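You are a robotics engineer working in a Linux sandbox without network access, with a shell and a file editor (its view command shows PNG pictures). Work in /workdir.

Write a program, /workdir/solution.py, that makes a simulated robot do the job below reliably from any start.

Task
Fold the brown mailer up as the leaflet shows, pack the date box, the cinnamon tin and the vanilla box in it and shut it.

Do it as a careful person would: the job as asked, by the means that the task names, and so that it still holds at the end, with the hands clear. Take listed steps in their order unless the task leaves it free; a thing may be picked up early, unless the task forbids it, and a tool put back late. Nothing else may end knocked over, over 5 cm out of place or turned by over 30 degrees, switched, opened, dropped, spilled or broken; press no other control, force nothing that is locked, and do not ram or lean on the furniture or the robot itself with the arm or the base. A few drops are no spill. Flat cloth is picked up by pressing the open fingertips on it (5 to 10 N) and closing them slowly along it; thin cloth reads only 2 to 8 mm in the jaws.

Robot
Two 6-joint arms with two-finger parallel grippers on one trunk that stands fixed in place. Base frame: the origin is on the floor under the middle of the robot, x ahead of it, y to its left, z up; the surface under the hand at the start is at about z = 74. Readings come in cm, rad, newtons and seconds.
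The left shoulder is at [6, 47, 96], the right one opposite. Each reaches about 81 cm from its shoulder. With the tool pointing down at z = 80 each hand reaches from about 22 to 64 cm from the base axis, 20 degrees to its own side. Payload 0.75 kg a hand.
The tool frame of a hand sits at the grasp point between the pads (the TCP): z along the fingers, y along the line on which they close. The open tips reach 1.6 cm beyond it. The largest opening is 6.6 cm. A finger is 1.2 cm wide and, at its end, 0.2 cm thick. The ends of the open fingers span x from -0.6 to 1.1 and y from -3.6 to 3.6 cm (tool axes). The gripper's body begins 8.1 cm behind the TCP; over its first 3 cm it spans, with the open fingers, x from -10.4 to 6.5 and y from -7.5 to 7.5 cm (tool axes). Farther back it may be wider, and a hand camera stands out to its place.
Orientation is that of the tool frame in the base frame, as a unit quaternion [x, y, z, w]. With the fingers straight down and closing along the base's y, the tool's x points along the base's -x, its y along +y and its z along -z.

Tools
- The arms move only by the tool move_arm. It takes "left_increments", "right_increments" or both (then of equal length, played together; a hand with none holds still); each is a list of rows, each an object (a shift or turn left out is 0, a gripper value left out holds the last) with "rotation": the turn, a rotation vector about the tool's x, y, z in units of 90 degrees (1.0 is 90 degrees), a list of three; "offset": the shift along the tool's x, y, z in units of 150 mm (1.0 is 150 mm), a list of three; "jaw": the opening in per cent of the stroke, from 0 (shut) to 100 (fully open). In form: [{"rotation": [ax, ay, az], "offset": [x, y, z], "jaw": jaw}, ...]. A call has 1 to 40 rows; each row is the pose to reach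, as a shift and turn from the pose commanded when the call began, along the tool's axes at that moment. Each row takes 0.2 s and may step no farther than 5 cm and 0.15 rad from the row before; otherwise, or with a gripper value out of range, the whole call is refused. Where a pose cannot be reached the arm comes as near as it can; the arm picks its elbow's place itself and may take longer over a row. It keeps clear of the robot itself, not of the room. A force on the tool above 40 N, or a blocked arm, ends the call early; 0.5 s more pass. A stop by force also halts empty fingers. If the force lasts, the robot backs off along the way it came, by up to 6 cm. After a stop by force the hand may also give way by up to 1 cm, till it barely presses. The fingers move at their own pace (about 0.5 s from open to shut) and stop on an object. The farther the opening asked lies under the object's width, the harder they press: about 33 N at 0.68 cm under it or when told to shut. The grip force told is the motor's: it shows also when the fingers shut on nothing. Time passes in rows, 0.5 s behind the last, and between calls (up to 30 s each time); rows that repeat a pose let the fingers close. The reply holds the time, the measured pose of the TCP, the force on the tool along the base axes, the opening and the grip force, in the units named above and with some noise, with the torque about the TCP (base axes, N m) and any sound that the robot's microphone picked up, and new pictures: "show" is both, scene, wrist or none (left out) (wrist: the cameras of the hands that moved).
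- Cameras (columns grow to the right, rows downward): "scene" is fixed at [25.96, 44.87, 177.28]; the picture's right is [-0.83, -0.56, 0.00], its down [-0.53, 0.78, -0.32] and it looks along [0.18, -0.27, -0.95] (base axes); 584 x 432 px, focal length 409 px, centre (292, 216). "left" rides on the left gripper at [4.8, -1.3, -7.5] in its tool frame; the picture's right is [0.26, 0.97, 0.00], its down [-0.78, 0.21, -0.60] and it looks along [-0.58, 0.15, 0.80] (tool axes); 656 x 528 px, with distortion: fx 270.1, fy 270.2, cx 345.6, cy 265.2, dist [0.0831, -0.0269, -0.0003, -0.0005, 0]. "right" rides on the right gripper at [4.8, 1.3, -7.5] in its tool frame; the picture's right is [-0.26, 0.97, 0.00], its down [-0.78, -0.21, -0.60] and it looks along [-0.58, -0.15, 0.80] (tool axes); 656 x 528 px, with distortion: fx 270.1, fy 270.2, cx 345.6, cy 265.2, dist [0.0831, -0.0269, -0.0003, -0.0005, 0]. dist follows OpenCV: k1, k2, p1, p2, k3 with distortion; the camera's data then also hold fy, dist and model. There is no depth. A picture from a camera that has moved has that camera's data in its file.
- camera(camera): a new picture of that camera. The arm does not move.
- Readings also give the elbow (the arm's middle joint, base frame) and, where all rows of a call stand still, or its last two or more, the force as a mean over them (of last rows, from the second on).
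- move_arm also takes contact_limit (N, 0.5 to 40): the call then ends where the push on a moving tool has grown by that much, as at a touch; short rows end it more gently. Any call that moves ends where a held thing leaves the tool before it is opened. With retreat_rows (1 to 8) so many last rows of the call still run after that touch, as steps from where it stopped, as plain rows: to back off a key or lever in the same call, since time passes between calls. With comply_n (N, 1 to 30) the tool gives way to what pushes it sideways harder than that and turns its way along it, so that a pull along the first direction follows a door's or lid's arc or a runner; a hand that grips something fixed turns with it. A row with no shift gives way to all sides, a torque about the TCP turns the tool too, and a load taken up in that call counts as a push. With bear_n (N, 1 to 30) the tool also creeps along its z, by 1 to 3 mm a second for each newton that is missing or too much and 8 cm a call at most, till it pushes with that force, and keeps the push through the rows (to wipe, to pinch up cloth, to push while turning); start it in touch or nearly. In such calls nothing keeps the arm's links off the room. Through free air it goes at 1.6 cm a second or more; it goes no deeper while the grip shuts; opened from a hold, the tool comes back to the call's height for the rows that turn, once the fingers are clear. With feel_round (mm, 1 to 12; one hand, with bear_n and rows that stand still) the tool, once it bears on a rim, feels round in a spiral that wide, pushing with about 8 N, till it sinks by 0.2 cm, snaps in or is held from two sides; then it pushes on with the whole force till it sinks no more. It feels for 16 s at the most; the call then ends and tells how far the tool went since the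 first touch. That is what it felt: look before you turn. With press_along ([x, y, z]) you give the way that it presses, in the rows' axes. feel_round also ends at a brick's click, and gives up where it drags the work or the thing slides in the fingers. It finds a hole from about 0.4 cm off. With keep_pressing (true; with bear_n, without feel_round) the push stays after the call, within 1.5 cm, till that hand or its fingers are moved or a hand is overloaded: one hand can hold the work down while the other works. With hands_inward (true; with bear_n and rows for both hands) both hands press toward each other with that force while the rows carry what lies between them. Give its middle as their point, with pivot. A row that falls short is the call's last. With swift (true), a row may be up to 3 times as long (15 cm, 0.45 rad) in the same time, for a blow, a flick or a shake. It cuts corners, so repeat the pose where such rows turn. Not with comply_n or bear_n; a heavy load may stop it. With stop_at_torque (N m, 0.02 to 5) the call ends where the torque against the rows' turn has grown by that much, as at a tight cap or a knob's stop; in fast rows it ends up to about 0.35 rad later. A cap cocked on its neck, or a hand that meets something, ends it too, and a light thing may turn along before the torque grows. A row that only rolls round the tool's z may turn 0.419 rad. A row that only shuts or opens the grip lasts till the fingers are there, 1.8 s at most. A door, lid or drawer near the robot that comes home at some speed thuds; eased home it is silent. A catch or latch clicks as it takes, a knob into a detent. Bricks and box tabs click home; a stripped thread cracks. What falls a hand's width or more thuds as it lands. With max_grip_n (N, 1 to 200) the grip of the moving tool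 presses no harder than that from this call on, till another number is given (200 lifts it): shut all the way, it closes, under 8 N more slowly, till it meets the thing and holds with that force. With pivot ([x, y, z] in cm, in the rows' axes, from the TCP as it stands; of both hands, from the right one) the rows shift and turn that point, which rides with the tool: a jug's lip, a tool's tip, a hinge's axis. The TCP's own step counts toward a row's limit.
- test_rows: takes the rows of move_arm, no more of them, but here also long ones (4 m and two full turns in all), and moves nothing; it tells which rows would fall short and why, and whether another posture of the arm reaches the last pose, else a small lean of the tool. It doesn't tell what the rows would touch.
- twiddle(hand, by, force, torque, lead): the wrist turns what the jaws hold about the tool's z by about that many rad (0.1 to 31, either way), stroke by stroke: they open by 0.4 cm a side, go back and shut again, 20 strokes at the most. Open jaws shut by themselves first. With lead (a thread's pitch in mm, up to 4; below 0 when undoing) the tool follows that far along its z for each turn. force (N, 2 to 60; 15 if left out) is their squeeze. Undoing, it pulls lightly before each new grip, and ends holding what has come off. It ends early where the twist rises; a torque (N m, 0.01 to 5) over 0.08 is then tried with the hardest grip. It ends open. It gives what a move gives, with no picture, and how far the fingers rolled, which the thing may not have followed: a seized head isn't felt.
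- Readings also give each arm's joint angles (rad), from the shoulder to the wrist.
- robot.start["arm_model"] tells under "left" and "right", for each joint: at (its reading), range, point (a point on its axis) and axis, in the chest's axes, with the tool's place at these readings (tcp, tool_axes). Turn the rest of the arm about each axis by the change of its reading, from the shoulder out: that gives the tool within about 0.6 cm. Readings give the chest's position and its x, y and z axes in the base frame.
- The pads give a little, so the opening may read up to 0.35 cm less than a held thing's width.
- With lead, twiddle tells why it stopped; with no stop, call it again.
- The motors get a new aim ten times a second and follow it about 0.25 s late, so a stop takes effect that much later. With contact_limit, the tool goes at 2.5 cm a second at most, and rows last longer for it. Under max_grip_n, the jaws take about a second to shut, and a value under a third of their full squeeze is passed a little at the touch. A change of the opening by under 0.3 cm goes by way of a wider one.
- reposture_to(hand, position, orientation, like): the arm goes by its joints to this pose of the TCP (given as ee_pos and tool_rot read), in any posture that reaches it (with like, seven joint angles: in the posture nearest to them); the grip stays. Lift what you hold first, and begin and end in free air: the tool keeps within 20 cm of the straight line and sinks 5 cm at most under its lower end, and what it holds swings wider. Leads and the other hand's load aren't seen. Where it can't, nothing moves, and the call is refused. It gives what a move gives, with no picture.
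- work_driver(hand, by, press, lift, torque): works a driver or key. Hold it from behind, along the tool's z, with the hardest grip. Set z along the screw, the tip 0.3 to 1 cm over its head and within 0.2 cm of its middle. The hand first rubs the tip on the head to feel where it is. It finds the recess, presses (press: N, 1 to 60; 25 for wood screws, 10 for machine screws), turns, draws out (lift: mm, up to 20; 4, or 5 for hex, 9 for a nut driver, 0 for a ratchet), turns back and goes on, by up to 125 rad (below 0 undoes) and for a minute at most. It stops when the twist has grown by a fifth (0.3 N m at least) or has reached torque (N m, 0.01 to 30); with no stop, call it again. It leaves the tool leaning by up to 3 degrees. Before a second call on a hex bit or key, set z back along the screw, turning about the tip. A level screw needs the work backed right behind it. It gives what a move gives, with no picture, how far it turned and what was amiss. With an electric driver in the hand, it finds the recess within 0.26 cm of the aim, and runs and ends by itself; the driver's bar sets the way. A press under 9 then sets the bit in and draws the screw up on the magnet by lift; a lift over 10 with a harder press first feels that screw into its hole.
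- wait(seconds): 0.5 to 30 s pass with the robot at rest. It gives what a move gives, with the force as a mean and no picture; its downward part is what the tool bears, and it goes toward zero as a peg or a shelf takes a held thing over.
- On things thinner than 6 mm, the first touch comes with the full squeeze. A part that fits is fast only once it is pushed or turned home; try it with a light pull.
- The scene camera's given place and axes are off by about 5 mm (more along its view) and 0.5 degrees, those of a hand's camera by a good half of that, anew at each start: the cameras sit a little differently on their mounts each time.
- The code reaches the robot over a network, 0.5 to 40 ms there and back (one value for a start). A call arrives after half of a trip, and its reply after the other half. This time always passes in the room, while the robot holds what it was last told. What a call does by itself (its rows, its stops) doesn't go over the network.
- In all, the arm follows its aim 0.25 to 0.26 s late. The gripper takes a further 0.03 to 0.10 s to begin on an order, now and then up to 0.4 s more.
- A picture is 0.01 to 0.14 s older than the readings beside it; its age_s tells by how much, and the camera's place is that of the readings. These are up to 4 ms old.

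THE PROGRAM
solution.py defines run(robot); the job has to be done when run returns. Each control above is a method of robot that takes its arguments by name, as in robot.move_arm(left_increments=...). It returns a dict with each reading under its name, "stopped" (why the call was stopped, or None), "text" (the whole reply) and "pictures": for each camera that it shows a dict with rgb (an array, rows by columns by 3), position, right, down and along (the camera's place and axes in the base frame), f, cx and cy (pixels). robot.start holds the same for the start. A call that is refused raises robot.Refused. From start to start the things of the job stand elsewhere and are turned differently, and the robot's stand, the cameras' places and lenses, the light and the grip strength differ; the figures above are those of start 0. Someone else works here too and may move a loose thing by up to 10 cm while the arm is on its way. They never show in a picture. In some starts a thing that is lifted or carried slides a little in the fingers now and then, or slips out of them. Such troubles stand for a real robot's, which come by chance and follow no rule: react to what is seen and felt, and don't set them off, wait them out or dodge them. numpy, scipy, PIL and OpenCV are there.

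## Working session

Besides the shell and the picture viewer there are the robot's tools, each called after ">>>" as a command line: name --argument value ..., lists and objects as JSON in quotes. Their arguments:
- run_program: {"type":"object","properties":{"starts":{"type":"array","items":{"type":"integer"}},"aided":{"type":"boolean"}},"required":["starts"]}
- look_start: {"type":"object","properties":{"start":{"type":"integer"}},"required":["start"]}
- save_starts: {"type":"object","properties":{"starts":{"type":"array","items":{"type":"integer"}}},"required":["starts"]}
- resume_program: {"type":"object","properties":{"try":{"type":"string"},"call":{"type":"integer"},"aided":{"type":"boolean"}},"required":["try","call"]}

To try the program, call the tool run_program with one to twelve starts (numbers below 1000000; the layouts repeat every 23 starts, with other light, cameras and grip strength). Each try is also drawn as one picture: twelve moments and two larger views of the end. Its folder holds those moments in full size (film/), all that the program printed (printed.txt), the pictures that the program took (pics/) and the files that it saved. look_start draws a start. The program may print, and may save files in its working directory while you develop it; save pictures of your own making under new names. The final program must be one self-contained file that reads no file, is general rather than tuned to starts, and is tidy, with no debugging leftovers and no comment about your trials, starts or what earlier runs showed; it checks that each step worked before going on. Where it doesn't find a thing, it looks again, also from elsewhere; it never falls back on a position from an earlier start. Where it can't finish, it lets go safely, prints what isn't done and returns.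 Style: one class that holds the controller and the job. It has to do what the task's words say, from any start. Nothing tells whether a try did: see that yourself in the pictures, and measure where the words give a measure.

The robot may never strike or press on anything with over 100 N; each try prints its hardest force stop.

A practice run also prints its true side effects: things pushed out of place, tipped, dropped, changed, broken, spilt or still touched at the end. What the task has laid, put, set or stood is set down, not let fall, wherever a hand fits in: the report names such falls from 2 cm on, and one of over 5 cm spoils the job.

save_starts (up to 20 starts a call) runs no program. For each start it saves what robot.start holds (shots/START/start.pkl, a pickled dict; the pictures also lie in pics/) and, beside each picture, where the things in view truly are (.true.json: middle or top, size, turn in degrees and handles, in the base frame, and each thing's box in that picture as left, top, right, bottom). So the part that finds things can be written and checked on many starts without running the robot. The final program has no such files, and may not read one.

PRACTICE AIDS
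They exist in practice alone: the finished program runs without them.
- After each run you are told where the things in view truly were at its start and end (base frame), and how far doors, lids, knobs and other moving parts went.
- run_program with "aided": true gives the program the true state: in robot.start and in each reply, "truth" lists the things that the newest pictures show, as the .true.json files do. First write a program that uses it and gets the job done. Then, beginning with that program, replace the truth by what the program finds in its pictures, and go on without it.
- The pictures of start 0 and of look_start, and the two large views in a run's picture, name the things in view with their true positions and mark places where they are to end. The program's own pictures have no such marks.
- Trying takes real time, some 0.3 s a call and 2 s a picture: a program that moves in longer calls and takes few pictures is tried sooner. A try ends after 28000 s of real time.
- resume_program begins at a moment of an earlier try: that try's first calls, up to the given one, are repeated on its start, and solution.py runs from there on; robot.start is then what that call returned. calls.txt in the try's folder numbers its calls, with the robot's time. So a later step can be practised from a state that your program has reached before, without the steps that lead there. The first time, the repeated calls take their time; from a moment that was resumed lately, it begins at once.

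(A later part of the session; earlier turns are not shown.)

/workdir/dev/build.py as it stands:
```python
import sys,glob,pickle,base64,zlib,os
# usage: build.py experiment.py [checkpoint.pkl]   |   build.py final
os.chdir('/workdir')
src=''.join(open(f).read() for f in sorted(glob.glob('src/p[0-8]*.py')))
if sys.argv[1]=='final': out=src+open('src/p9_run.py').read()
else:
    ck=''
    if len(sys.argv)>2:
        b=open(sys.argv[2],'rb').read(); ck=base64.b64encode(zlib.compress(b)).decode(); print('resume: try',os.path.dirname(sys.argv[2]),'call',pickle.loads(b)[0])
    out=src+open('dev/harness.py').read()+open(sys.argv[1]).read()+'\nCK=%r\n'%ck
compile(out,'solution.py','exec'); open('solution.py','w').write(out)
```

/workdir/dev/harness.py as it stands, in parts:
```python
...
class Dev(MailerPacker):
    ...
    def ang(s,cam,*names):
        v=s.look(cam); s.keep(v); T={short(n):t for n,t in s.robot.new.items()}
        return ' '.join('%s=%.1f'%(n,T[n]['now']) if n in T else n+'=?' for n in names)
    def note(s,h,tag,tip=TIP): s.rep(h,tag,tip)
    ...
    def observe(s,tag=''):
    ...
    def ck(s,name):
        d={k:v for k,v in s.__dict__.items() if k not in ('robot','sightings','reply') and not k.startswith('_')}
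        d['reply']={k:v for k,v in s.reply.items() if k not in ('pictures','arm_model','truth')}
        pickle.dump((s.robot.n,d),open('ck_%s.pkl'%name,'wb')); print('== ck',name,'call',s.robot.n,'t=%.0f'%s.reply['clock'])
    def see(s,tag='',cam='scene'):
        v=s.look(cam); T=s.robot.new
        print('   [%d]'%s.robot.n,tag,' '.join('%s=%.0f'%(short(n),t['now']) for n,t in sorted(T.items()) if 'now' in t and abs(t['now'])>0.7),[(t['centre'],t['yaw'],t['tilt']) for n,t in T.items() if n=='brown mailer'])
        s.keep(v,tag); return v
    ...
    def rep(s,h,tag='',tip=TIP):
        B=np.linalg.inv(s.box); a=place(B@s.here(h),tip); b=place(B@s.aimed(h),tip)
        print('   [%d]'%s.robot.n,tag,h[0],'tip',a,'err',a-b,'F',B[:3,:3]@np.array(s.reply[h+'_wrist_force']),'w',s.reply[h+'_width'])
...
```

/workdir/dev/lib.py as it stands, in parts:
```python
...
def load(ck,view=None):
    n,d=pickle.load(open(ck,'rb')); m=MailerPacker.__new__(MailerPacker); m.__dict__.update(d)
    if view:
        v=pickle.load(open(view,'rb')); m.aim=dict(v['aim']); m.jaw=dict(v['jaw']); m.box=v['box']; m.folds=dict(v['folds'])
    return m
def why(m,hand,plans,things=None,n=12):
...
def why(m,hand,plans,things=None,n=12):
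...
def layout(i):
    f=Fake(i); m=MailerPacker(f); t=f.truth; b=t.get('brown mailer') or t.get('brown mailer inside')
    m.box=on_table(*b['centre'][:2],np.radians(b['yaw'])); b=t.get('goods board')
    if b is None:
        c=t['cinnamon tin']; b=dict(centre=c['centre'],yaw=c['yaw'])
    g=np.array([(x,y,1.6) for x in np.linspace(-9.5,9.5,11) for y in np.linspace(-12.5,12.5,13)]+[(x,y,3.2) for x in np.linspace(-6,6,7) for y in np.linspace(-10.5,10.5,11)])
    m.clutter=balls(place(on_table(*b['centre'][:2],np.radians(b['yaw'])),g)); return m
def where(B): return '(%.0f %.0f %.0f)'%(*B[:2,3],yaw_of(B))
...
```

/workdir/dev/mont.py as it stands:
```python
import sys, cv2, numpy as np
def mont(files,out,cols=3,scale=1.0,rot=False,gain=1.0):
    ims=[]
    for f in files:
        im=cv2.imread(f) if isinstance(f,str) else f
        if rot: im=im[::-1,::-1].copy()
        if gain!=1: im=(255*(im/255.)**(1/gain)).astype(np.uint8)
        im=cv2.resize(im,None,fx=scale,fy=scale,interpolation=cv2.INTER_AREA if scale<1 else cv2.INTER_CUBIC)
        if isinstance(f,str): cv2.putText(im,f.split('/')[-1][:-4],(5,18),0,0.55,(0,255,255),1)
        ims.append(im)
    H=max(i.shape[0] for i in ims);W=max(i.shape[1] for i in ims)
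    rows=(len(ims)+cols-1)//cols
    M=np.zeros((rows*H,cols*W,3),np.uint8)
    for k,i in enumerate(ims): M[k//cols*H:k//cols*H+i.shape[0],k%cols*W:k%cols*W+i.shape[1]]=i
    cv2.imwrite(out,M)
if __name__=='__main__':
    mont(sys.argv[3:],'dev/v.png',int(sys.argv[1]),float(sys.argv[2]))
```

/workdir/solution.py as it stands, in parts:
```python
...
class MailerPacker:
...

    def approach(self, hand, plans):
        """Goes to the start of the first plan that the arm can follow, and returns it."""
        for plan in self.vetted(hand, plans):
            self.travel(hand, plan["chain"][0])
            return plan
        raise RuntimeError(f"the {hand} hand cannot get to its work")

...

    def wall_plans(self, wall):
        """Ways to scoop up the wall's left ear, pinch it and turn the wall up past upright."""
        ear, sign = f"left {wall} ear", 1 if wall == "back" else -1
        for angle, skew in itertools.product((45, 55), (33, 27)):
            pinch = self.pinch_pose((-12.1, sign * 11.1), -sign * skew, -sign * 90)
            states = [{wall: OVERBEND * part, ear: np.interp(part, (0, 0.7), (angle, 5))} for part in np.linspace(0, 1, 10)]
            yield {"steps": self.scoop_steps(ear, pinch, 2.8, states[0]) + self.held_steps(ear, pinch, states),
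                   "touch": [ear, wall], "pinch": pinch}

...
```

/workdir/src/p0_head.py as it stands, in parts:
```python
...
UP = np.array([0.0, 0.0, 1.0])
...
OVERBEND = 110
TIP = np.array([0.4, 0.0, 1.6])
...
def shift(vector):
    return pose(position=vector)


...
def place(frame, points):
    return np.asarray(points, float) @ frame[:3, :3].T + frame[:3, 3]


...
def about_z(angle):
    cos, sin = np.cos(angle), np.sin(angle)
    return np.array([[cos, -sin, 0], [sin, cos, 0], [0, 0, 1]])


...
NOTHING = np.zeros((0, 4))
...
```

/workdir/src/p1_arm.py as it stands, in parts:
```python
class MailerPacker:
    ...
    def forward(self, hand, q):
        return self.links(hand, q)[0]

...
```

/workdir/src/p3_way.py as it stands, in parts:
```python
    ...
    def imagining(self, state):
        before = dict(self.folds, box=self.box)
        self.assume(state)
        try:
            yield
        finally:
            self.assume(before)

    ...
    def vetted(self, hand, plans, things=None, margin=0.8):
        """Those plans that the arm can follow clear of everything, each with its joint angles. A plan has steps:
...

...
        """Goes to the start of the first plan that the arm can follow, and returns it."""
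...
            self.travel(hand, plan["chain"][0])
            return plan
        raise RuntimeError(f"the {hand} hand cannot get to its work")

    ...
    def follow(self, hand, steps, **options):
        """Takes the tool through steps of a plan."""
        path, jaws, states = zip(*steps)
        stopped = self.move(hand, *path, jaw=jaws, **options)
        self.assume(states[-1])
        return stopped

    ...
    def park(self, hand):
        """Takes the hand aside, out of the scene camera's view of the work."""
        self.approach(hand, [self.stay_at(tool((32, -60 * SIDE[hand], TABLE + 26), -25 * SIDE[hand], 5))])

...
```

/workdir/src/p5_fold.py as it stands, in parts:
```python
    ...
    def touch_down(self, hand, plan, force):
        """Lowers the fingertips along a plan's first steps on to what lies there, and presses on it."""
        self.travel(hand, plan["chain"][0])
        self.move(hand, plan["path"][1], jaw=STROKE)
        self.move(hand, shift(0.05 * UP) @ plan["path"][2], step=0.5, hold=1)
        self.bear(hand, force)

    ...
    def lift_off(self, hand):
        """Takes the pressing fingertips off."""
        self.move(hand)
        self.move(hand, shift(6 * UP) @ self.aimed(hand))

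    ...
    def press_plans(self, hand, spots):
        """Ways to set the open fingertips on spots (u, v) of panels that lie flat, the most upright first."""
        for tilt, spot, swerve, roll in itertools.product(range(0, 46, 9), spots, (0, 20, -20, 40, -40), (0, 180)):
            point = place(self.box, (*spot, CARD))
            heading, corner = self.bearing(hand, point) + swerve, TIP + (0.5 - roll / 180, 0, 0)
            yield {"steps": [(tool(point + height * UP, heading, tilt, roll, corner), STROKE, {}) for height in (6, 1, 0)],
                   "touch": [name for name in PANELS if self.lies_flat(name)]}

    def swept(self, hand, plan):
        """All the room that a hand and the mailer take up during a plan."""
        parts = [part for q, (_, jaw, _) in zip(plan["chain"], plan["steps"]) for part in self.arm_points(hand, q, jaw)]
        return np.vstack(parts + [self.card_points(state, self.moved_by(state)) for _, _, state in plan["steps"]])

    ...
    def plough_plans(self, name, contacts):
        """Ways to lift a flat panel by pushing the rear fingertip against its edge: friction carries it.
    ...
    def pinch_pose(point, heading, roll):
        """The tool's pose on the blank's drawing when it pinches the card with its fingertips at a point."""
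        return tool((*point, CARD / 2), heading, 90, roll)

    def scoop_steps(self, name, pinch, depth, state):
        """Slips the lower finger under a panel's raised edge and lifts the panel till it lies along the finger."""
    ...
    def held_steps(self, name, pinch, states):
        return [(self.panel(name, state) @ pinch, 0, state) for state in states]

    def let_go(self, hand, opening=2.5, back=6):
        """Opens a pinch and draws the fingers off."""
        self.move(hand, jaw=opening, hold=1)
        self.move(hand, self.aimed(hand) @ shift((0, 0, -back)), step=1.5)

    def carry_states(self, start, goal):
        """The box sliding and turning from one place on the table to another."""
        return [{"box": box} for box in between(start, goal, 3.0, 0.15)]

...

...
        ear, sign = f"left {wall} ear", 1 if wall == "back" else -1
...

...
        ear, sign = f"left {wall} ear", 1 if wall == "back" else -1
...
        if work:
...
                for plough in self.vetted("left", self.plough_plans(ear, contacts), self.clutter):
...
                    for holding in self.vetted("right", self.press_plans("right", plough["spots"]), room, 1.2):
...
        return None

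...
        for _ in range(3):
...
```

```bash
cd /workdir; python3 - <<'EOF'
s=open('src/p5_fold.py').read()
a=s.index('    def wall_plans')
s=s[:a]+'''    def ear_plans(self, wall, raising):
        """Ways to scoop up a wall's left ear and pinch it, and then, if raising, to turn the wall past upright."""
        ear, sign = f"left {wall} ear", 1 if wall == "back" else -1
        for angle, entry, skew in itertools.product((45, 55), (10, 0, -15, -30), (33, 27) if raising else (0,)):
            along = about_z(np.radians(-sign * entry))[:2, 0]
            first = self.pinch_pose((-15.75, sign * (10.2 + entry / 25)) + 3.3 * along, -sign * entry, -sign * 90)
            pinch = self.pinch_pose((-12.1, sign * 11.1), -sign * skew, -sign * 90) if raising else first
            states = [{ear: angle}] + [{wall: OVERBEND * part, ear: np.interp(part, (0, 0.7), (angle, 5))}
                                       for part in np.linspace(0, 1, 10)[1:] if raising]
            steps = self.scoop_steps(ear, first, 3.3, states[0]) + self.scoop_steps(ear, pinch, 3.3, states[0])[-1:]
            yield {"steps": steps + self.held_steps(ear, pinch, states), "touch": [ear, wall], "pinch": pinch}

    def plan_ear(self, wall, raising):
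        """Plans for holding the blank down, for lifting the wall's left ear and for what is done with it."""
        ear, sign = f"left {wall} ear", 1 if wall == "back" else -1
        contacts = [(-15.75, sign * 11.7, -sign * heading) for heading in (18, 26, 34, 42)]
        contacts += [(-14.6, sign * 12.4, -sign * 58), (-15.75, sign * 9.2, 0)]
        with self.imagining({ear: max(self.folds[ear], 17)}):
            work = next(self.vetted("left", self.ear_plans(wall, raising), self.clutter), None)
        if work:
            scoop = self.swept("left", dict(work, steps=work["steps"][:6]))
            with self.imagining({ear: 0}):
                for plough in self.vetted("left", self.plough_plans(ear, contacts), self.clutter):
                    room = np.vstack([self.clutter, scoop, self.swept("left", plough)])
                    for holding in self.vetted("right", self.press_plans("right", plough["spots"]), room, 1.2):
                        return holding, plough, work
        return None

    def pinch_ear(self, wall, raising):
        """Gets a wall's left ear off the table and between the left fingers. Returns the plan that is begun."""
        ear = f"left {wall} ear"
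        holding, plough, _ = self.plan_ear(wall, raising)
        self.touch_down("right", holding, 26)
        for _ in range(3):
            if self.folds[ear] < 12:
                self.folds[ear] = max(self.folds[ear], np.degrees(np.arcsin(self.plough("left", plough, 18) / 5.75)) - 20)
                self.note("left", "ploughed %.0f" % self.folds[ear])
        plan = self.approach("left", self.ear_plans(wall, raising), self.clutter)
        self.follow("left", plan["steps"][1:2], step=1.5)
        self.follow("left", plan["steps"][2:5], step=0.8)
        self.follow("left", plan["steps"][5:6], step=0.7, hold=2)
        self.lift_off("right")
        return plan
'''
open('src/p5_fold.py','w').write(s)
s=open('src/p3_way.py').read()
s=s.replace('def approach(self, hand, plans):','def approach(self, hand, plans, things=None):').replace('''        for plan in self.vetted(hand, plans):
            self.travel''','''        for plan in self.vetted(hand, plans, things):
            self.travel''')
open('src/p3_way.py','w').write(s)
EOF
python3 - <<'EOF'
exec(open('/workdir/dev/lib.py').read())
for i in range(23):
    m=layout(i); t=time.process_time(); r=m.plan_ear('back',True); k='raise'
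    if not r: r=m.plan_ear('back',False); k='fetch'
    print(i,where(m.box),r and (k,place(np.linalg.inv(m.box)@r[0]['path'][-1],TIP)[:2].round().tolist(),'tilt %.0f'%np.degrees(np.arccos(-r[0]['path'][-1][2,2]))),'%.1fs'%(time.process_time()-t),end=' | ' if i%2==0 else '\n')
EOF
cat > dev/e8.py <<'EOF'
def experiment(m):
    m.clutter=NOTHING; m.observe(); h='left'; E='left back ear'
    plan=m.pinch_ear('back',True); S=plan['steps']; m.rep(h,'pinched'); m.park('right'); m.see(); m.pinch=plan['pinch']; m.S=S; m.ck('pinch')
    for a,b in ((6,8),(8,10),(10,12),(12,14),(14,15)):
        m.follow(h,S[a:b],step=1.2,hold=1); m.rep(h,str({k:round(v) for k,v in S[b-1][2].items()})); m.see()
    m.see('',h)
    m.follow(h,m.held_steps(E,m.pinch,[{'back':90}]),step=1.2,hold=1); m.see(); m.ck('back')
    m.let_go(h); m.see(); m.see('',h)
EOF
python3 dev/build.py dev/e8.py runs/011_start1/ck_cal.pkl
```

```text
0 (35 30 -91) ('raise', [21.0, -0.0], 'tilt 18') 0.4s | 1 (35 20 -80) ('raise', [21.0, 0.0], 'tilt 0') 0.2s
2 (40 23 -66) ('raise', [21.0, 0.0], 'tilt 27') 0.5s | 3 (28 23 -86) ('raise', [21.0, -0.0], 'tilt 0') 0.2s
4 (31 14 -74) ('raise', [21.0, 0.0], 'tilt 0') 0.2s | 5 (36 29 -66) ('raise', [21.0, -0.0], 'tilt 36') 0.5s
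6 (40 24 -69) ('raise', [21.0, 0.0], 'tilt 27') 0.5s | 7 (27 32 -93) ('raise', [18.0, 1.0], 'tilt 18') 0.6s
8 (32 18 -90) ('raise', [21.0, -0.0], 'tilt 0') 0.2s | 9 (38 32 -92) ('raise', [21.0, -0.0], 'tilt 27') 0.5s
10 (44 27 -57) ('raise', [9.0, -10.0], 'tilt 45') 4.2s | 11 (32 25 -60) ('fetch', [21.0, 0.0], 'tilt 18') 0.8s
12 (34 25 -87) ('raise', [21.0, -0.0], 'tilt 0') 0.3s | 13 (38 11 -59) ('raise', [21.0, 0.0], 'tilt 0') 0.3s
14 (34 20 -79) ('raise', [21.0, 0.0], 'tilt 0') 0.2s | 15 (44 28 -32) None 6.1s
16 (34 32 -114) ('fetch', [18.0, 0.0], 'tilt 27') 1.2s | 17 (38 22 -66) ('raise', [21.0, 0.0], 'tilt 18') 0.4s
18 (34 29 -57) ('fetch', [21.0, -0.0], 'tilt 45') 1.2s | 19 (38 29 -90) ('raise', [21.0, -0.0], 'tilt 18') 0.4s
20 (41 30 -54) ('raise', [9.0, -10.0], 'tilt 45') 3.6s | 21 (50 31 6) None 6.1s
22 (33 22 -86) ('raise', [21.0, -0.0], 'tilt 0') 0.2s | resume: try runs/011_start1 call 55
```

>>> resume_program --try "runs/011_start1" --call 55 --aided true

```text
start 1: the program ran to its end; ended at 127 s after 57 calls; force stops 0; side effects: none; picture: runs/030_start1/film.png
truly, at the start (base frame, cm): brown mailer middle [34.6, 19.7, 74.1], turned -80.0 degrees; date box middle [52.7, -15.7, 76.4], turned 149.0 degrees; brown mailer inside top [35.0, 19.8, 74.3], turned -80.0 degrees; cinnamon tin middle [48.8, -23.3, 76.4], turned 153.0 degrees; vanilla box middle [45.2, -30.1, 76.4], turned 156.0 degrees; brown mailer right inner wall middle [38.5, -1.8, 74.1], turned to 0.0 degrees (shut 90.0, open 0.0); brown mailer right wall top middle [37.8, 2.0, 74.1], turned to 0.0 degrees (shut 90.0, open 0.0); brown mailer right outer wall middle [37.1, 6.0, 74.1], turned to -0.0 degrees (shut 90.0, open 0.0); brown mailer front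 wall middle [25.0, 18.0, 74.1], turned to 0.0 degrees (shut 90.0, open 0.0); brown mailer right front ear middle [27.4, 5.4, 74.1], turned to -0.0 degrees (shut 90.0, open 0.0); goods board middle [49.0, -22.8, 74.8], turned 152.0 degrees; brown mailer back wall middle [44.2, 21.5, 74.1], turned to -0.0 degrees (shut 90.0, open 0.0); brown mailer right back ear middle [46.4, 8.9, 74.1], turned to 0.0 degrees (shut 90.0, open 0.0); brown mailer left front ear middle [22.8, 30.5, 74.1], turned to -0.0 degrees (shut 90.0, open 0.0); brown mailer left outer wall middle [32.1, 33.5, 74.1], turned to 0.0 degrees (shut 90.0, open 0.0); brown mailer left back ear middle [41.8, 34.0, 74.1], turned to 0.0 degrees (shut 90.0, open 0.0)
truly, at the end (base frame, cm): brown mailer middle [32.0, 19.1, 74.2], turned -74.0 degrees; date box middle [52.7, -15.7, 76.4], turned 149.0 degrees; brown mailer inside top [32.4, 19.2, 74.3], turned -74.0 degrees; cinnamon tin middle [48.8, -23.3, 76.4], turned 153.0 degrees; vanilla box middle [45.2, -30.1, 76.4], turned 156.0 degrees; brown mailer left back ear middle [36.3, 33.4, 77.2], turned to 18.0 degrees (shut 90.0, open 0.0); brown mailer left lid wing middle [43.7, 34.9, 83.5], turned to 0.0 degrees (shut 90.0, open 0.0); brown mailer left wall top middle [27.1, 36.4, 74.2], turned to 0.2 degrees (shut 90.0, open 0.0); brown mailer left outer wall middle [28.1, 32.5, 74.1], turned to -0.0 degrees (shut 90.0, open 0.0); brown mailer left inner wall middle [26.0, 40.1, 74.2], turned to -0.0 degrees (shut 90.0, open 0.0); brown mailer lid middle [47.0, 23.4, 83.5], turned to -0.2 degrees (shut 90.0, open 0.0); brown mailer back wall middle [40.4, 21.5, 76.7], turned to 44.8 degrees (shut 90.0, open 0.0); brown mailer left front ear middle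 [19.2, 28.7, 74.2], turned to 0.1 degrees (shut 90.0, open 0.0); brown mailer tuck flap middle [53.3, 25.2, 90.0], turned to 0.0 degrees (shut 90.0, open 0.0); brown mailer front wall middle [22.6, 16.4, 74.2], turned to 0.9 degrees (shut 90.0, open 0.0); brown mailer right lid wing middle [50.3, 11.9, 83.6], turned to 1.3 degrees (shut 90.0, open 0.0)
truly, parts that move: brown mailer right inner wall turns from 90 (shut) to 0 (open) degrees: 0 at the start, 0 to 0.2 on the way, 0.1 at the end; brown mailer right wall top turns from 90 (shut) to 0 (open) degrees: 0 at the start, -0.1 to 1.2 on the way, 0.7 at the end; brown mailer right outer wall turns from 90 (shut) to 0 (open) degrees: -0 at the start, -0.1 to 1.1 on the way, 0 at the end; brown mailer front wall turns from 90 (shut) to 0 (open) degrees: 0 at the start, 0 to 2.5 on the way, 0.9 at the end; brown mailer right front ear turns from 90 (shut) to 0 (open) degrees: -0 at the start, -0 to 0.9 on the way, 0.9 at the end; brown mailer back wall turns from 90 (shut) to 0 (open) degrees: -0 at the start, -0.7 to 108.6 on the way, 44.8 at the end; brown mailer right back ear turns from 90 (shut) to 0 (open) degrees: 0 at the start, 0 to 1.3 on the way, 1.3 at the end; brown mailer left front ear turns from 90 (shut) to 0 (open) degrees: -0 at the start, -0 to 0.1 on the way, 0.1 at the end
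   [56]   [([34.6, 19.7, 74.1], -80.0, 0)]
   [84] ploughed 20 l tip [-13.24  11.36   5.68] err [ 0.06  0.1  -0.12] F [ 2.2   2.43 -1.2 ] w 6.59
   [92] pinched l tip [-11.55  11.01   1.57] err [-0.06 -0.09 -0.06] F [-0.33 -0.65  0.5 ] w 0.2
   [95]  Lbackear=43 Rbackear=1 Rwing=1 [([34.4, 20.4, 74.4], -79.0, 1)]
== ck pinch call 95 t=114
   [96] {'back': 24, 'left back ear': 32} l tip [-11.91  10.08   3.01] err [-0.13 -0.11 -0.21] F [ 0.32  3.81 -1.  ] w 0.22
   [97]  back=18 front=2 Lbackear=32 Rbackear=1 [([34.1, 20.4, 74.4], -79.0, 3)]
   [98] {'back': 49, 'left back ear': 20} l tip [-11.91   8.82   4.25] err [ 0.07 -0.06 -0.09] F [ 1.13  3.25 -0.3 ] w 0.25
   [99]  back=43 front=2 Lbackear=20 Rbackear=1 [([33.9, 20.4, 74.4], -80.0, 2)]
   [100] {'back': 73, 'left back ear': 7} l tip [-11.97   7.25   4.92] err [ 0.12 -0.08 -0.04] F [ 0.67  2.42 -0.6 ] w 0.25
   [101]  back=69 front=1 Lbackear=7 Rbackear=1 [([33.9, 20.4, 74.3], -80.0, 1)]
   [102] {'back': 98, 'left back ear': 5} l tip [-12.09   5.16   4.88] err [ 0.   -0.14 -0.15] F [-0.41  1.6  -1.1 ] w 0.2
   [103]  back=95 front=1 Lbackear=6 Rwing=1 [([33.9, 20.5, 74.1], -80.0, 0)]
   [104] {'back': 110, 'left back ear': 5} l tip [-12.07   4.32   4.7 ] err [ 0.02  0.04 -0.04] F [-0.15  1.35  2.6 ] w 0.2
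   [105]  back=109 front=1 Lbackear=6 Rbackear=1 Rwing=1 [([34.0, 20.5, 74.2], -80.0, 0)]
   [106]  back=109 front=1 Lbackear=6 Rbackear=1 Rwing=1 [([34.0, 20.5, 74.2], -80.0, 0)]
   [108]  back=89 front=1 Lbackear=6 Rbackear=1 [([33.8, 20.5, 74.2], -81.0, 0)]
== ck back call 108 t=125
   [111]  back=45 front=1 Lbackear=18 Rwing=1 [([32.0, 19.1, 74.2], -74.0, 0)]
   [112]  back=45 front=1 Lbackear=18 Rwing=1 [([32.0, 19.1, 74.2], -74.0, 0)]
```

```bash
cd /workdir
cat > dev/e9.py <<'EOF'
def experiment(m):
    h='left'; E='left back ear'; cur=[90]
    def go(a,**k):
        m.follow(h,m.held_steps(E,m.pinch,[{'back':x,E:5 if x>60 else np.interp(x,(0,60),(45,5))} for x in np.linspace(cur[0],a,8)[1:]]),step=2,hold=1); cur[0]=a
        return m.ang('scene','back')
    print('rest',go(25))
    print('110',go(110)); m.robot.wait(seconds=30); print('after 30 s',go(25)); m.robot.wait(seconds=30); print('rest 30 s',m.ang('scene','back'))
    for k in range(3): print('110',go(110),'rest',go(25))
    for a in (125,140):
        print(a,go(a)); m.rep(h); print('rest',go(35))
EOF
python3 dev/build.py dev/e9.py runs/030_start1/ck_back.pkl
```

```text
resume: try runs/030_start1 call 108
```

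>>> resume_program --try "runs/030_start1" --call 108 --aided true

```text
start 1: the program ran to its end; ended at 250 s after 29 calls; force stops 0; side effects: kit box left back ear is still touched; picture: runs/031_start1/film.png
truly, at the start (base frame, cm): brown mailer middle [34.6, 19.7, 74.1], turned -80.0 degrees; date box middle [52.7, -15.7, 76.4], turned 149.0 degrees; brown mailer inside top [35.0, 19.8, 74.3], turned -80.0 degrees; cinnamon tin middle [48.8, -23.3, 76.4], turned 153.0 degrees; vanilla box middle [45.2, -30.1, 76.4], turned 156.0 degrees; brown mailer right inner wall middle [38.5, -1.8, 74.1], turned to 0.0 degrees (shut 90.0, open 0.0); brown mailer right wall top middle [37.8, 2.0, 74.1], turned to 0.0 degrees (shut 90.0, open 0.0); brown mailer right outer wall middle [37.1, 6.0, 74.1], turned to -0.0 degrees (shut 90.0, open 0.0); brown mailer front wall middle [25.0, 18.0, 74.1], turned to 0.0 degrees (shut 90.0, open 0.0); brown mailer right front ear middle [27.4, 5.4, 74.1], turned to -0.0 degrees (shut 90.0, open 0.0); goods board middle [49.0, -22.8, 74.8], turned 152.0 degrees; brown mailer back wall middle [44.2, 21.5, 74.1], turned to -0.0 degrees (shut 90.0, open 0.0); brown mailer right back ear middle [46.4, 8.9, 74.1], turned to 0.0 degrees (shut 90.0, open 0.0); brown mailer left front ear middle [22.8, 30.5, 74.1], turned to -0.0 degrees (shut 90.0, open 0.0); brown mailer left outer wall middle [32.1, 33.5, 74.1], turned to 0.0 degrees (shut 90.0, open 0.0); brown mailer left back ear middle [41.8, 34.0, 74.1], turned to 0.0 degrees (shut 90.0, open 0.0)
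truly, at the end (base frame, cm): brown mailer middle [35.0, 20.3, 76.5], turned -80.0 degrees; date box middle [52.7, -15.7, 76.4], turned 149.0 degrees; brown mailer inside top [35.5, 20.4, 76.5], turned -80.0 degrees; cinnamon tin middle [48.8, -23.3, 76.4], turned 153.0 degrees; vanilla box middle [45.2, -30.1, 76.4], turned 156.0 degrees; brown mailer left back ear middle [40.7, 34.1, 77.3], turned to 21.5 degrees (shut 90.0, open 0.0); brown mailer left lid wing middle [49.3, 35.0, 82.0], turned to 0.0 degrees (shut 90.0, open 0.0); brown mailer left outer wall middle [32.5, 34.1, 76.7], turned to -0.1 degrees (shut 90.0, open 0.0); brown mailer left wall top middle [31.8, 38.0, 76.7], turned to 1.1 degrees (shut 90.0, open 0.0); brown mailer back wall middle [43.6, 21.9, 76.4], turned to 56.3 degrees (shut 90.0, open 0.0); brown mailer left inner wall middle [31.1, 41.9, 76.8], turned to 0.3 degrees (shut 90.0, open 0.0); brown mailer lid middle [51.4, 23.3, 81.9], turned to -0.0 degrees (shut 90.0, open 0.0); brown mailer left front ear middle [23.9, 31.2, 80.3], turned to 0.6 degrees (shut 90.0, open 0.0); brown mailer tuck flap middle [58.9, 24.6, 87.2], turned to -0.0 degrees (shut 90.0, open 0.0); brown mailer front wall middle [26.1, 18.6, 80.2], turned to 0.8 degrees (shut 90.0, open 0.0); brown mailer right back ear middle [45.8, 9.3, 76.1], turned to -1.2 degrees (shut 90.0, open 0.0)
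truly, parts that move: brown mailer right inner wall turns from 90 (shut) to 0 (open) degrees: 0 at the start, 0 to 0.2 on the way, -0 at the end; brown mailer right wall top turns from 90 (shut) to 0 (open) degrees: 0 at the start, -0.1 to 1.3 on the way, 0.5 at the end; brown mailer right outer wall turns from 90 (shut) to 0 (open) degrees: -0 at the start, -0.1 to 1.1 on the way, 0.6 at the end; brown mailer front wall turns from 90 (shut) to 0 (open) degrees: 0 at the start, 0 to 2.1 on the way, 0.8 at the end; brown mailer right front ear turns from 90 (shut) to 0 (open) degrees: -0 at the start, -0 to 1 on the way, 0.9 at the end; brown mailer back wall turns from 90 (shut) to 0 (open) degrees: -0 at the start, -0.4 to 134.8 on the way, 56.3 at the end; brown mailer right back ear turns from 90 (shut) to 0 (open) degrees: 0 at the start, -1.2 to 1.2 on the way, -1.2 at the end; brown mailer left front ear turns from 90 (shut) to 0 (open) degrees: -0 at the start, -0 to 0.6 on the way, 0.6 at the end
rest back=41.3
110 back=108.7
after 30 s back=51.1
rest 30 s back=51.1
110 back=108.9 rest back=51.1
110 back=108.4 rest back=51.1
110 back=108.1 rest back=51.0
125 back=124.0
   [131]  l tip [-12.19   3.32   4.15] err [-0.09  0.16  0.05] F [-0.37  2.31  4.1 ] w 0.22
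rest back=52.8
140 back=134.8
   [135]  l tip [-12.37   2.7    4.14] err [-0.28  0.46  0.95] F [-9.6   3.06 31.  ] w 0.21
rest back=56.3
```

```bash
cd /workdir
python3 - <<'EOF'
exec(open('/workdir/dev/lib.py').read())
m=load('/workdir/runs/030_start1/ck_back.pkl'); B=np.linalg.inv(m.box)
for run,a in (('030_start1',92),('031_start1',0)):
  for n,h,sent,q,w,way,push,aim in pickle.load(open(f'/workdir/runs/{run}/log.pkl','rb')):
    if n>=a and h=='left':
        T=B@m.forward(h,q+m.zero[h]); F=B[:3,:3]@w[:3]; M=B[:3,:3]@w[3:]*100
        print(n,'ang %.0f'%np.degrees(np.arctan2(-T[1,1],T[2,1])%np.pi),'F',F.round(1),'M',M.round(),'about crease',(M+np.cross(T[:3,3]-(0,6.15,0),F))[0].round())
EOF
grep -n "" runs/031_start1/calls.txt | sed -n '109,116p'
```

```text
96 ang 23 F [ 0.3  3.8 -1. ] M [-39.   1. -13.] about crease -60.0
98 ang 48 F [ 1.1  3.2 -0.3] M [-39.  -7.   4.] about crease -57.0
100 ang 72 F [ 0.7  2.4 -0.6] M [-31. -27.  10.] about crease -46.0
102 ang 97 F [-0.4  1.6 -1.1] M [-24.  -8.   0.] about crease -32.0
104 ang 110 F [-0.1  1.4  2.6] M [-20.  23.   1.] about crease -34.0
107 ang 90 F [ 1.5 -1.7 -0.6] M [-6. -6.  5.] about crease 5.0
109 ang 90 F [ 0.1 -1.7 -1. ] M [ 3. -5. -5.] about crease 14.0
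110 ang 90 F [-0.7  2.3 -3. ] M [-0. -1.  1.] about crease -19.0
109 ang 25 F [-0.1 -2.   1.7] M [ 8. -2.  5.] about crease 24.0
111 ang 110 F [-0.   0.8  2. ] M [-18.  17.  -3.] about crease -28.0
114 ang 26 F [-0.  -2.8  1.2] M [11.  2.  4.] about crease 28.0
118 ang 110 F [0.5 0.2 3.6] M [-18.  27.   2.] about crease -27.0
120 ang 25 F [-0.4 -2.5 -0.1] M [10.  2.  3.] about crease 19.0
122 ang 110 F [-0.8  1.8  3.1] M [-17.   9.  -2.] about crease -34.0
124 ang 26 F [ 0.2 -3.   1.4] M [6. 1. 9.] about crease 26.0
126 ang 110 F [-1.2  1.5  2.2] M [-18.  20.   3.] about crease -31.0
128 ang 25 F [-1.7 -2.1  0.5] M [ 5. -4.  6.] about crease 16.0
130 ang 125 F [-0.4  2.3  4.1] M [-13.   7. -18.] about crease -40.0
132 ang 35 F [-0.8 -1.6  2.3] M [5. 0. 5.] about crease 23.0
134 ang 140 F [-9.6  3.1 31. ] M [-234.  252. -108.] about crease -387.0
136 ang 35 F [-0.4 -1.7  0.9] M [ 6. -3. 10.] about crease 19.0
109:109 128.2 s move_arm
110:110 128.2 s camera
111:111 133.2 s move_arm
112:112 133.2 s camera
113:113 163.8 s wait
114:114 168.7 s move_arm
115:115 168.7 s camera
116:116 199.3 s wait
```

```bash
cd /workdir; python3 - <<'EOF'
import cv2,numpy as np,pickle,glob
a=pickle.load(open('runs/030_start1/v105.pkl','rb'))['view']['rgb'][120:400,130:410]
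b=pickle.load(open('runs/030_start1/v111.pkl','rb'))['view']['rgb'][120:400,130:410]
c=pickle.load(open('runs/030_start1/v112.pkl','rb'))['view']['rgb']
f=lambda x:cv2.resize(x,(420,420),interpolation=cv2.INTER_CUBIC)
cv2.imwrite('dev/v.png',np.hstack([f(a),f(b),cv2.resize(c,(522,420))])[...,::-1])
EOF
```

```text
(no output)
```

View /workdir/dev/v.png

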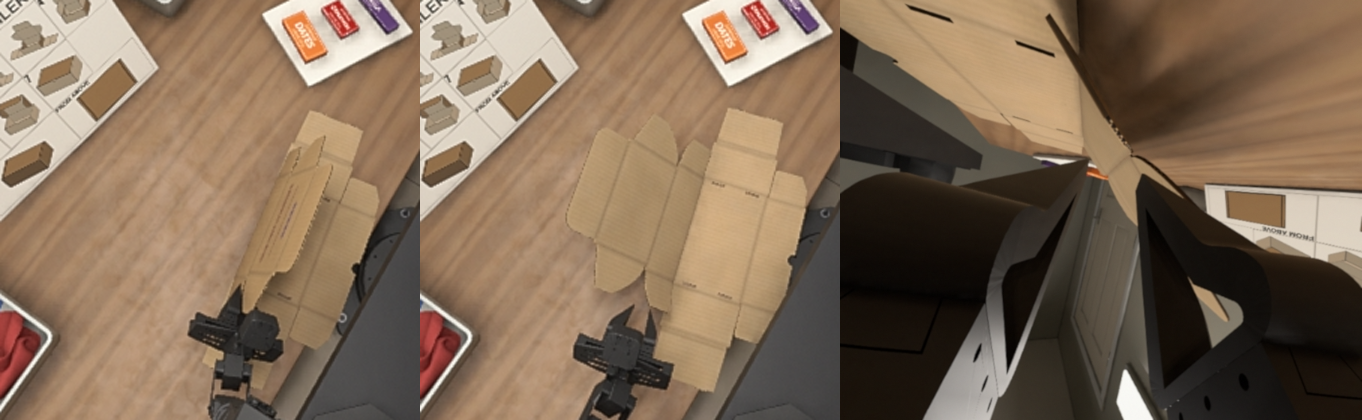

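```bash
cd /workdir; cat > dev/e10.py <<'EOF'
def experiment(m):
    h='left'; E='left back ear'; cur=[90]
    m.follow(h,m.held_steps(E,m.pinch,m.carry_states(m.box,shift((7,2,0))@m.box)),step=1.5)
    def go(a,lift=0.0):
        m.follow(h,[(shift(lift*UP*np.clip((s['back']-110)/50,0,1))@p,j,s) for p,j,s in m.held_steps(E,m.pinch,[{'back':x,E:np.interp(x,(0,60,100,170),(45,5,5,-42))} for x in np.linspace(cur[0],a,6)[1:]])],step=1.5,hold=1); cur[0]=a
        m.rep(h,str(a)); m.see()
    for a in (120,140,160,175): go(a,0.3)
    m.robot.wait(seconds=15); m.see()
    go(90); go(55); go(90); m.let_go(h); m.see(); m.ck('creased'); m.robot.wait(seconds=30); m.see()
EOF
python3 - <<'EOF'
exec(open('/workdir/dev/lib.py').read())
m=load('/workdir/runs/030_start1/ck_back.pkl'); E='left back ear'; m.box=shift((7,2,0))@m.box
why(m,'left',[{'from':m.aim['left'],'touch':[E,'back'],'steps':m.held_steps(E,m.pinch,[{'back':x,E:np.interp(x,(0,60,100,170),(45,5,5,-42))} for x in range(90,176,12)])}])
EOF
python3 dev/build.py dev/e10.py runs/030_start1/ck_back.pkl
```

```text
z [ 0.59 -0.52 -0.62] lee 0.25 clear [1.3 1.3 1.3 1.4 1.6 1.8 2.1 1.2]
resume: try runs/030_start1 call 108
```

>>> resume_program --try "runs/030_start1" --call 108 --aided true

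```text
start 1: the program ran to its end; ended at 194 s after 22 calls; force stops 0; side effects: none; picture: runs/032_start1/film.png
truly, at the start (base frame, cm): brown mailer middle [34.6, 19.7, 74.1], turned -80.0 degrees; date box middle [52.7, -15.7, 76.4], turned 149.0 degrees; brown mailer inside top [35.0, 19.8, 74.3], turned -80.0 degrees; cinnamon tin middle [48.8, -23.3, 76.4], turned 153.0 degrees; vanilla box middle [45.2, -30.1, 76.4], turned 156.0 degrees; brown mailer right inner wall middle [38.5, -1.8, 74.1], turned to 0.0 degrees (shut 90.0, open 0.0); brown mailer right wall top middle [37.8, 2.0, 74.1], turned to 0.0 degrees (shut 90.0, open 0.0); brown mailer right outer wall middle [37.1, 6.0, 74.1], turned to -0.0 degrees (shut 90.0, open 0.0); brown mailer front wall middle [25.0, 18.0, 74.1], turned to 0.0 degrees (shut 90.0, open 0.0); brown mailer right front ear middle [27.4, 5.4, 74.1], turned to -0.0 degrees (shut 90.0, open 0.0); goods board middle [49.0, -22.8, 74.8], turned 152.0 degrees; brown mailer back wall middle [44.2, 21.5, 74.1], turned to -0.0 degrees (shut 90.0, open 0.0); brown mailer right back ear middle [46.4, 8.9, 74.1], turned to 0.0 degrees (shut 90.0, open 0.0); brown mailer left front ear middle [22.8, 30.5, 74.1], turned to -0.0 degrees (shut 90.0, open 0.0); brown mailer left outer wall middle [32.1, 33.5, 74.1], turned to 0.0 degrees (shut 90.0, open 0.0); brown mailer left back ear middle [41.8, 34.0, 74.1], turned to 0.0 degrees (shut 90.0, open 0.0)
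truly, at the end (base frame, cm): brown mailer middle [50.6, 21.9, 74.1], turned -34.0 degrees; date box middle [52.7, -15.7, 76.4], turned 149.0 degrees; brown mailer inside top [50.8, 22.2, 74.3], turned -34.0 degrees; cinnamon tin middle [48.8, -23.3, 76.4], turned 153.0 degrees; vanilla box middle [45.2, -30.1, 76.4], turned 156.0 degrees; brown mailer left lid wing middle [44.9, 34.8, 87.4], turned to 9.9 degrees (shut 90.0, open 0.0); brown mailer left back ear middle [44.6, 35.4, 77.4], turned to -26.0 degrees (shut 90.0, open 0.0); brown mailer left wall top middle [35.6, 31.9, 74.2], turned to 0.9 degrees (shut 90.0, open 0.0); brown mailer left outer wall middle [38.9, 29.7, 74.1], turned to -0.0 degrees (shut 90.0, open 0.0); brown mailer left inner wall middle [32.4, 34.1, 74.3], turned to 1.0 degrees (shut 90.0, open 0.0); brown mailer lid middle [55.1, 28.6, 87.3], turned to 0.8 degrees (shut 90.0, open 0.0); brown mailer back wall middle [54.3, 27.4, 77.8], turned to 81.4 degrees (shut 90.0, open 0.0); brown mailer tuck flap middle [55.8, 29.6, 96.5], turned to 0.0 degrees (shut 90.0, open 0.0); brown mailer left front ear middle [34.6, 21.0, 74.3], turned to 1.3 degrees (shut 90.0, open 0.0); brown mailer front wall middle [45.1, 13.8, 74.2], turned to 0.7 degrees (shut 90.0, open 0.0); brown mailer right lid wing middle [64.9, 21.9, 87.3], turned to 1.2 degrees (shut 90.0, open 0.0)
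truly, parts that move: brown mailer right inner wall turns from 90 (shut) to 0 (open) degrees: 0 at the start, 0 to 0 on the way, 0 at the end; brown mailer right wall top turns from 90 (shut) to 0 (open) degrees: 0 at the start, 0 to 0 on the way, 0 at the end; brown mailer right outer wall turns from 90 (shut) to 0 (open) degrees: -0 at the start, -0 to 0.1 on the way, 0 at the end; brown mailer front wall turns from 90 (shut) to 0 (open) degrees: 0 at the start, 0 to 1.5 on the way, 0.7 at the end; brown mailer right front ear turns from 90 (shut) to 0 (open) degrees: -0 at the start, -0 to -0 on the way, -0 at the end; brown mailer back wall turns from 90 (shut) to 0 (open) degrees: -0 at the start, -0 to 155.7 on the way, 81.4 at the end; brown mailer right back ear turns from 90 (shut) to 0 (open) degrees: 0 at the start, -57.2 to 1.2 on the way, -24.7 at the end; brown mailer left front ear turns from 90 (shut) to 0 (open) degrees: -0 at the start, -0 to 11.3 on the way, 1.3 at the end
   [110] 120 l tip [-12.15   3.92   4.5 ] err [-0.07 -0.02 -0.15] F [-0.27  1.27 -1.3 ] w 0.21
   [111]  back=118 front=1 Lbackear=-4 Rbackear=1 Rwing=1 [([40.3, 22.6, 74.2], -84.0, 0)]
   [112] 140 l tip [-12.05   2.82   3.98] err [-0.1  -0.04 -0.13] F [-0.93  1.5  -0.6 ] w 0.2
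   [113]  back=136 front=1 Lbackear=-19 Rbackear=-2 Rwing=1 [([40.4, 22.5, 74.3], -84.0, 1)]
   [114] 160 l tip [-11.97   2.52   3.69] err [-0.26  0.61  0.4 ] F [0.13 3.85 2.2 ] w 0.46
   [115]  back=144 front=2 Lbackear=-26 Rbackear=-14 [([40.3, 22.4, 74.3], -84.0, 2)]
   [116] 175 l tip [-11.75   2.49   3.38] err [-0.19  1.15  1.1 ] F [-4.99  1.06 19.2 ] w 0.75
   [117]  back=150 front=1 Lbackear=-34 Lwing=8 lid=2 Rbackear=-30 [([40.1, 22.2, 74.1], -85.0, 0)]
   [119]  back=156 front=1 Lbackear=-54 Lfrontear=11 Lwing=2 Louter=12 lid=2 Rbackear=-57 [([39.7, 22.2, 76.3], -87.0, 12)]
   [120] 90 l tip [-12.16   5.96   5.04] err [-0.06 -0.01 -0.06] F [ 0.8  -2.19  1.3 ] w 0.18
   [121]  back=87 front=1 Lbackear=-20 Lfrontear=3 Linner=2 Lwing=11 Louter=7 Ltop=2 lid=2 Rbackear=-31 [([46.6, 20.8, 76.8], -54.0, 11)]
   [122] 55 l tip [-12.19   8.92   4.59] err [-0.11  0.18  0.21] F [-0.18 -1.49  2.1 ] w 0.2
   [123]  back=73 front=1 Lbackear=-12 Lfrontear=1 Linner=1 Lwing=19 Ltop=1 lid=1 Rbackear=-16 [([47.4, 20.8, 76.5], -55.0, 17)]
   [124] 90 l tip [-12.19   6.03   5.02] err [-0.1   0.07 -0.08] F [ 0.73  2.2  -0.6 ] w 0.2
   [125]  back=82 front=1 Lbackear=-39 Lfrontear=3 Linner=2 Lwing=10 Louter=5 Ltop=2 lid=1 Rbackear=-25 [([50.5, 21.5, 76.4], -35.0, 9)]
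   [128]  back=81 Lbackear=-26 Lfrontear=1 Linner=1 Lwing=10 Ltop=1 lid=1 Rwing=1 [([50.6, 21.9, 74.1], -34.0, 0)]
== ck creased call 128 t=163
   [130]  back=81 Lbackear=-26 Lfrontear=1 Linner=1 Lwing=10 Ltop=1 lid=1 Rwing=1 [([50.6, 21.9, 74.1], -34.0, 0)]
```

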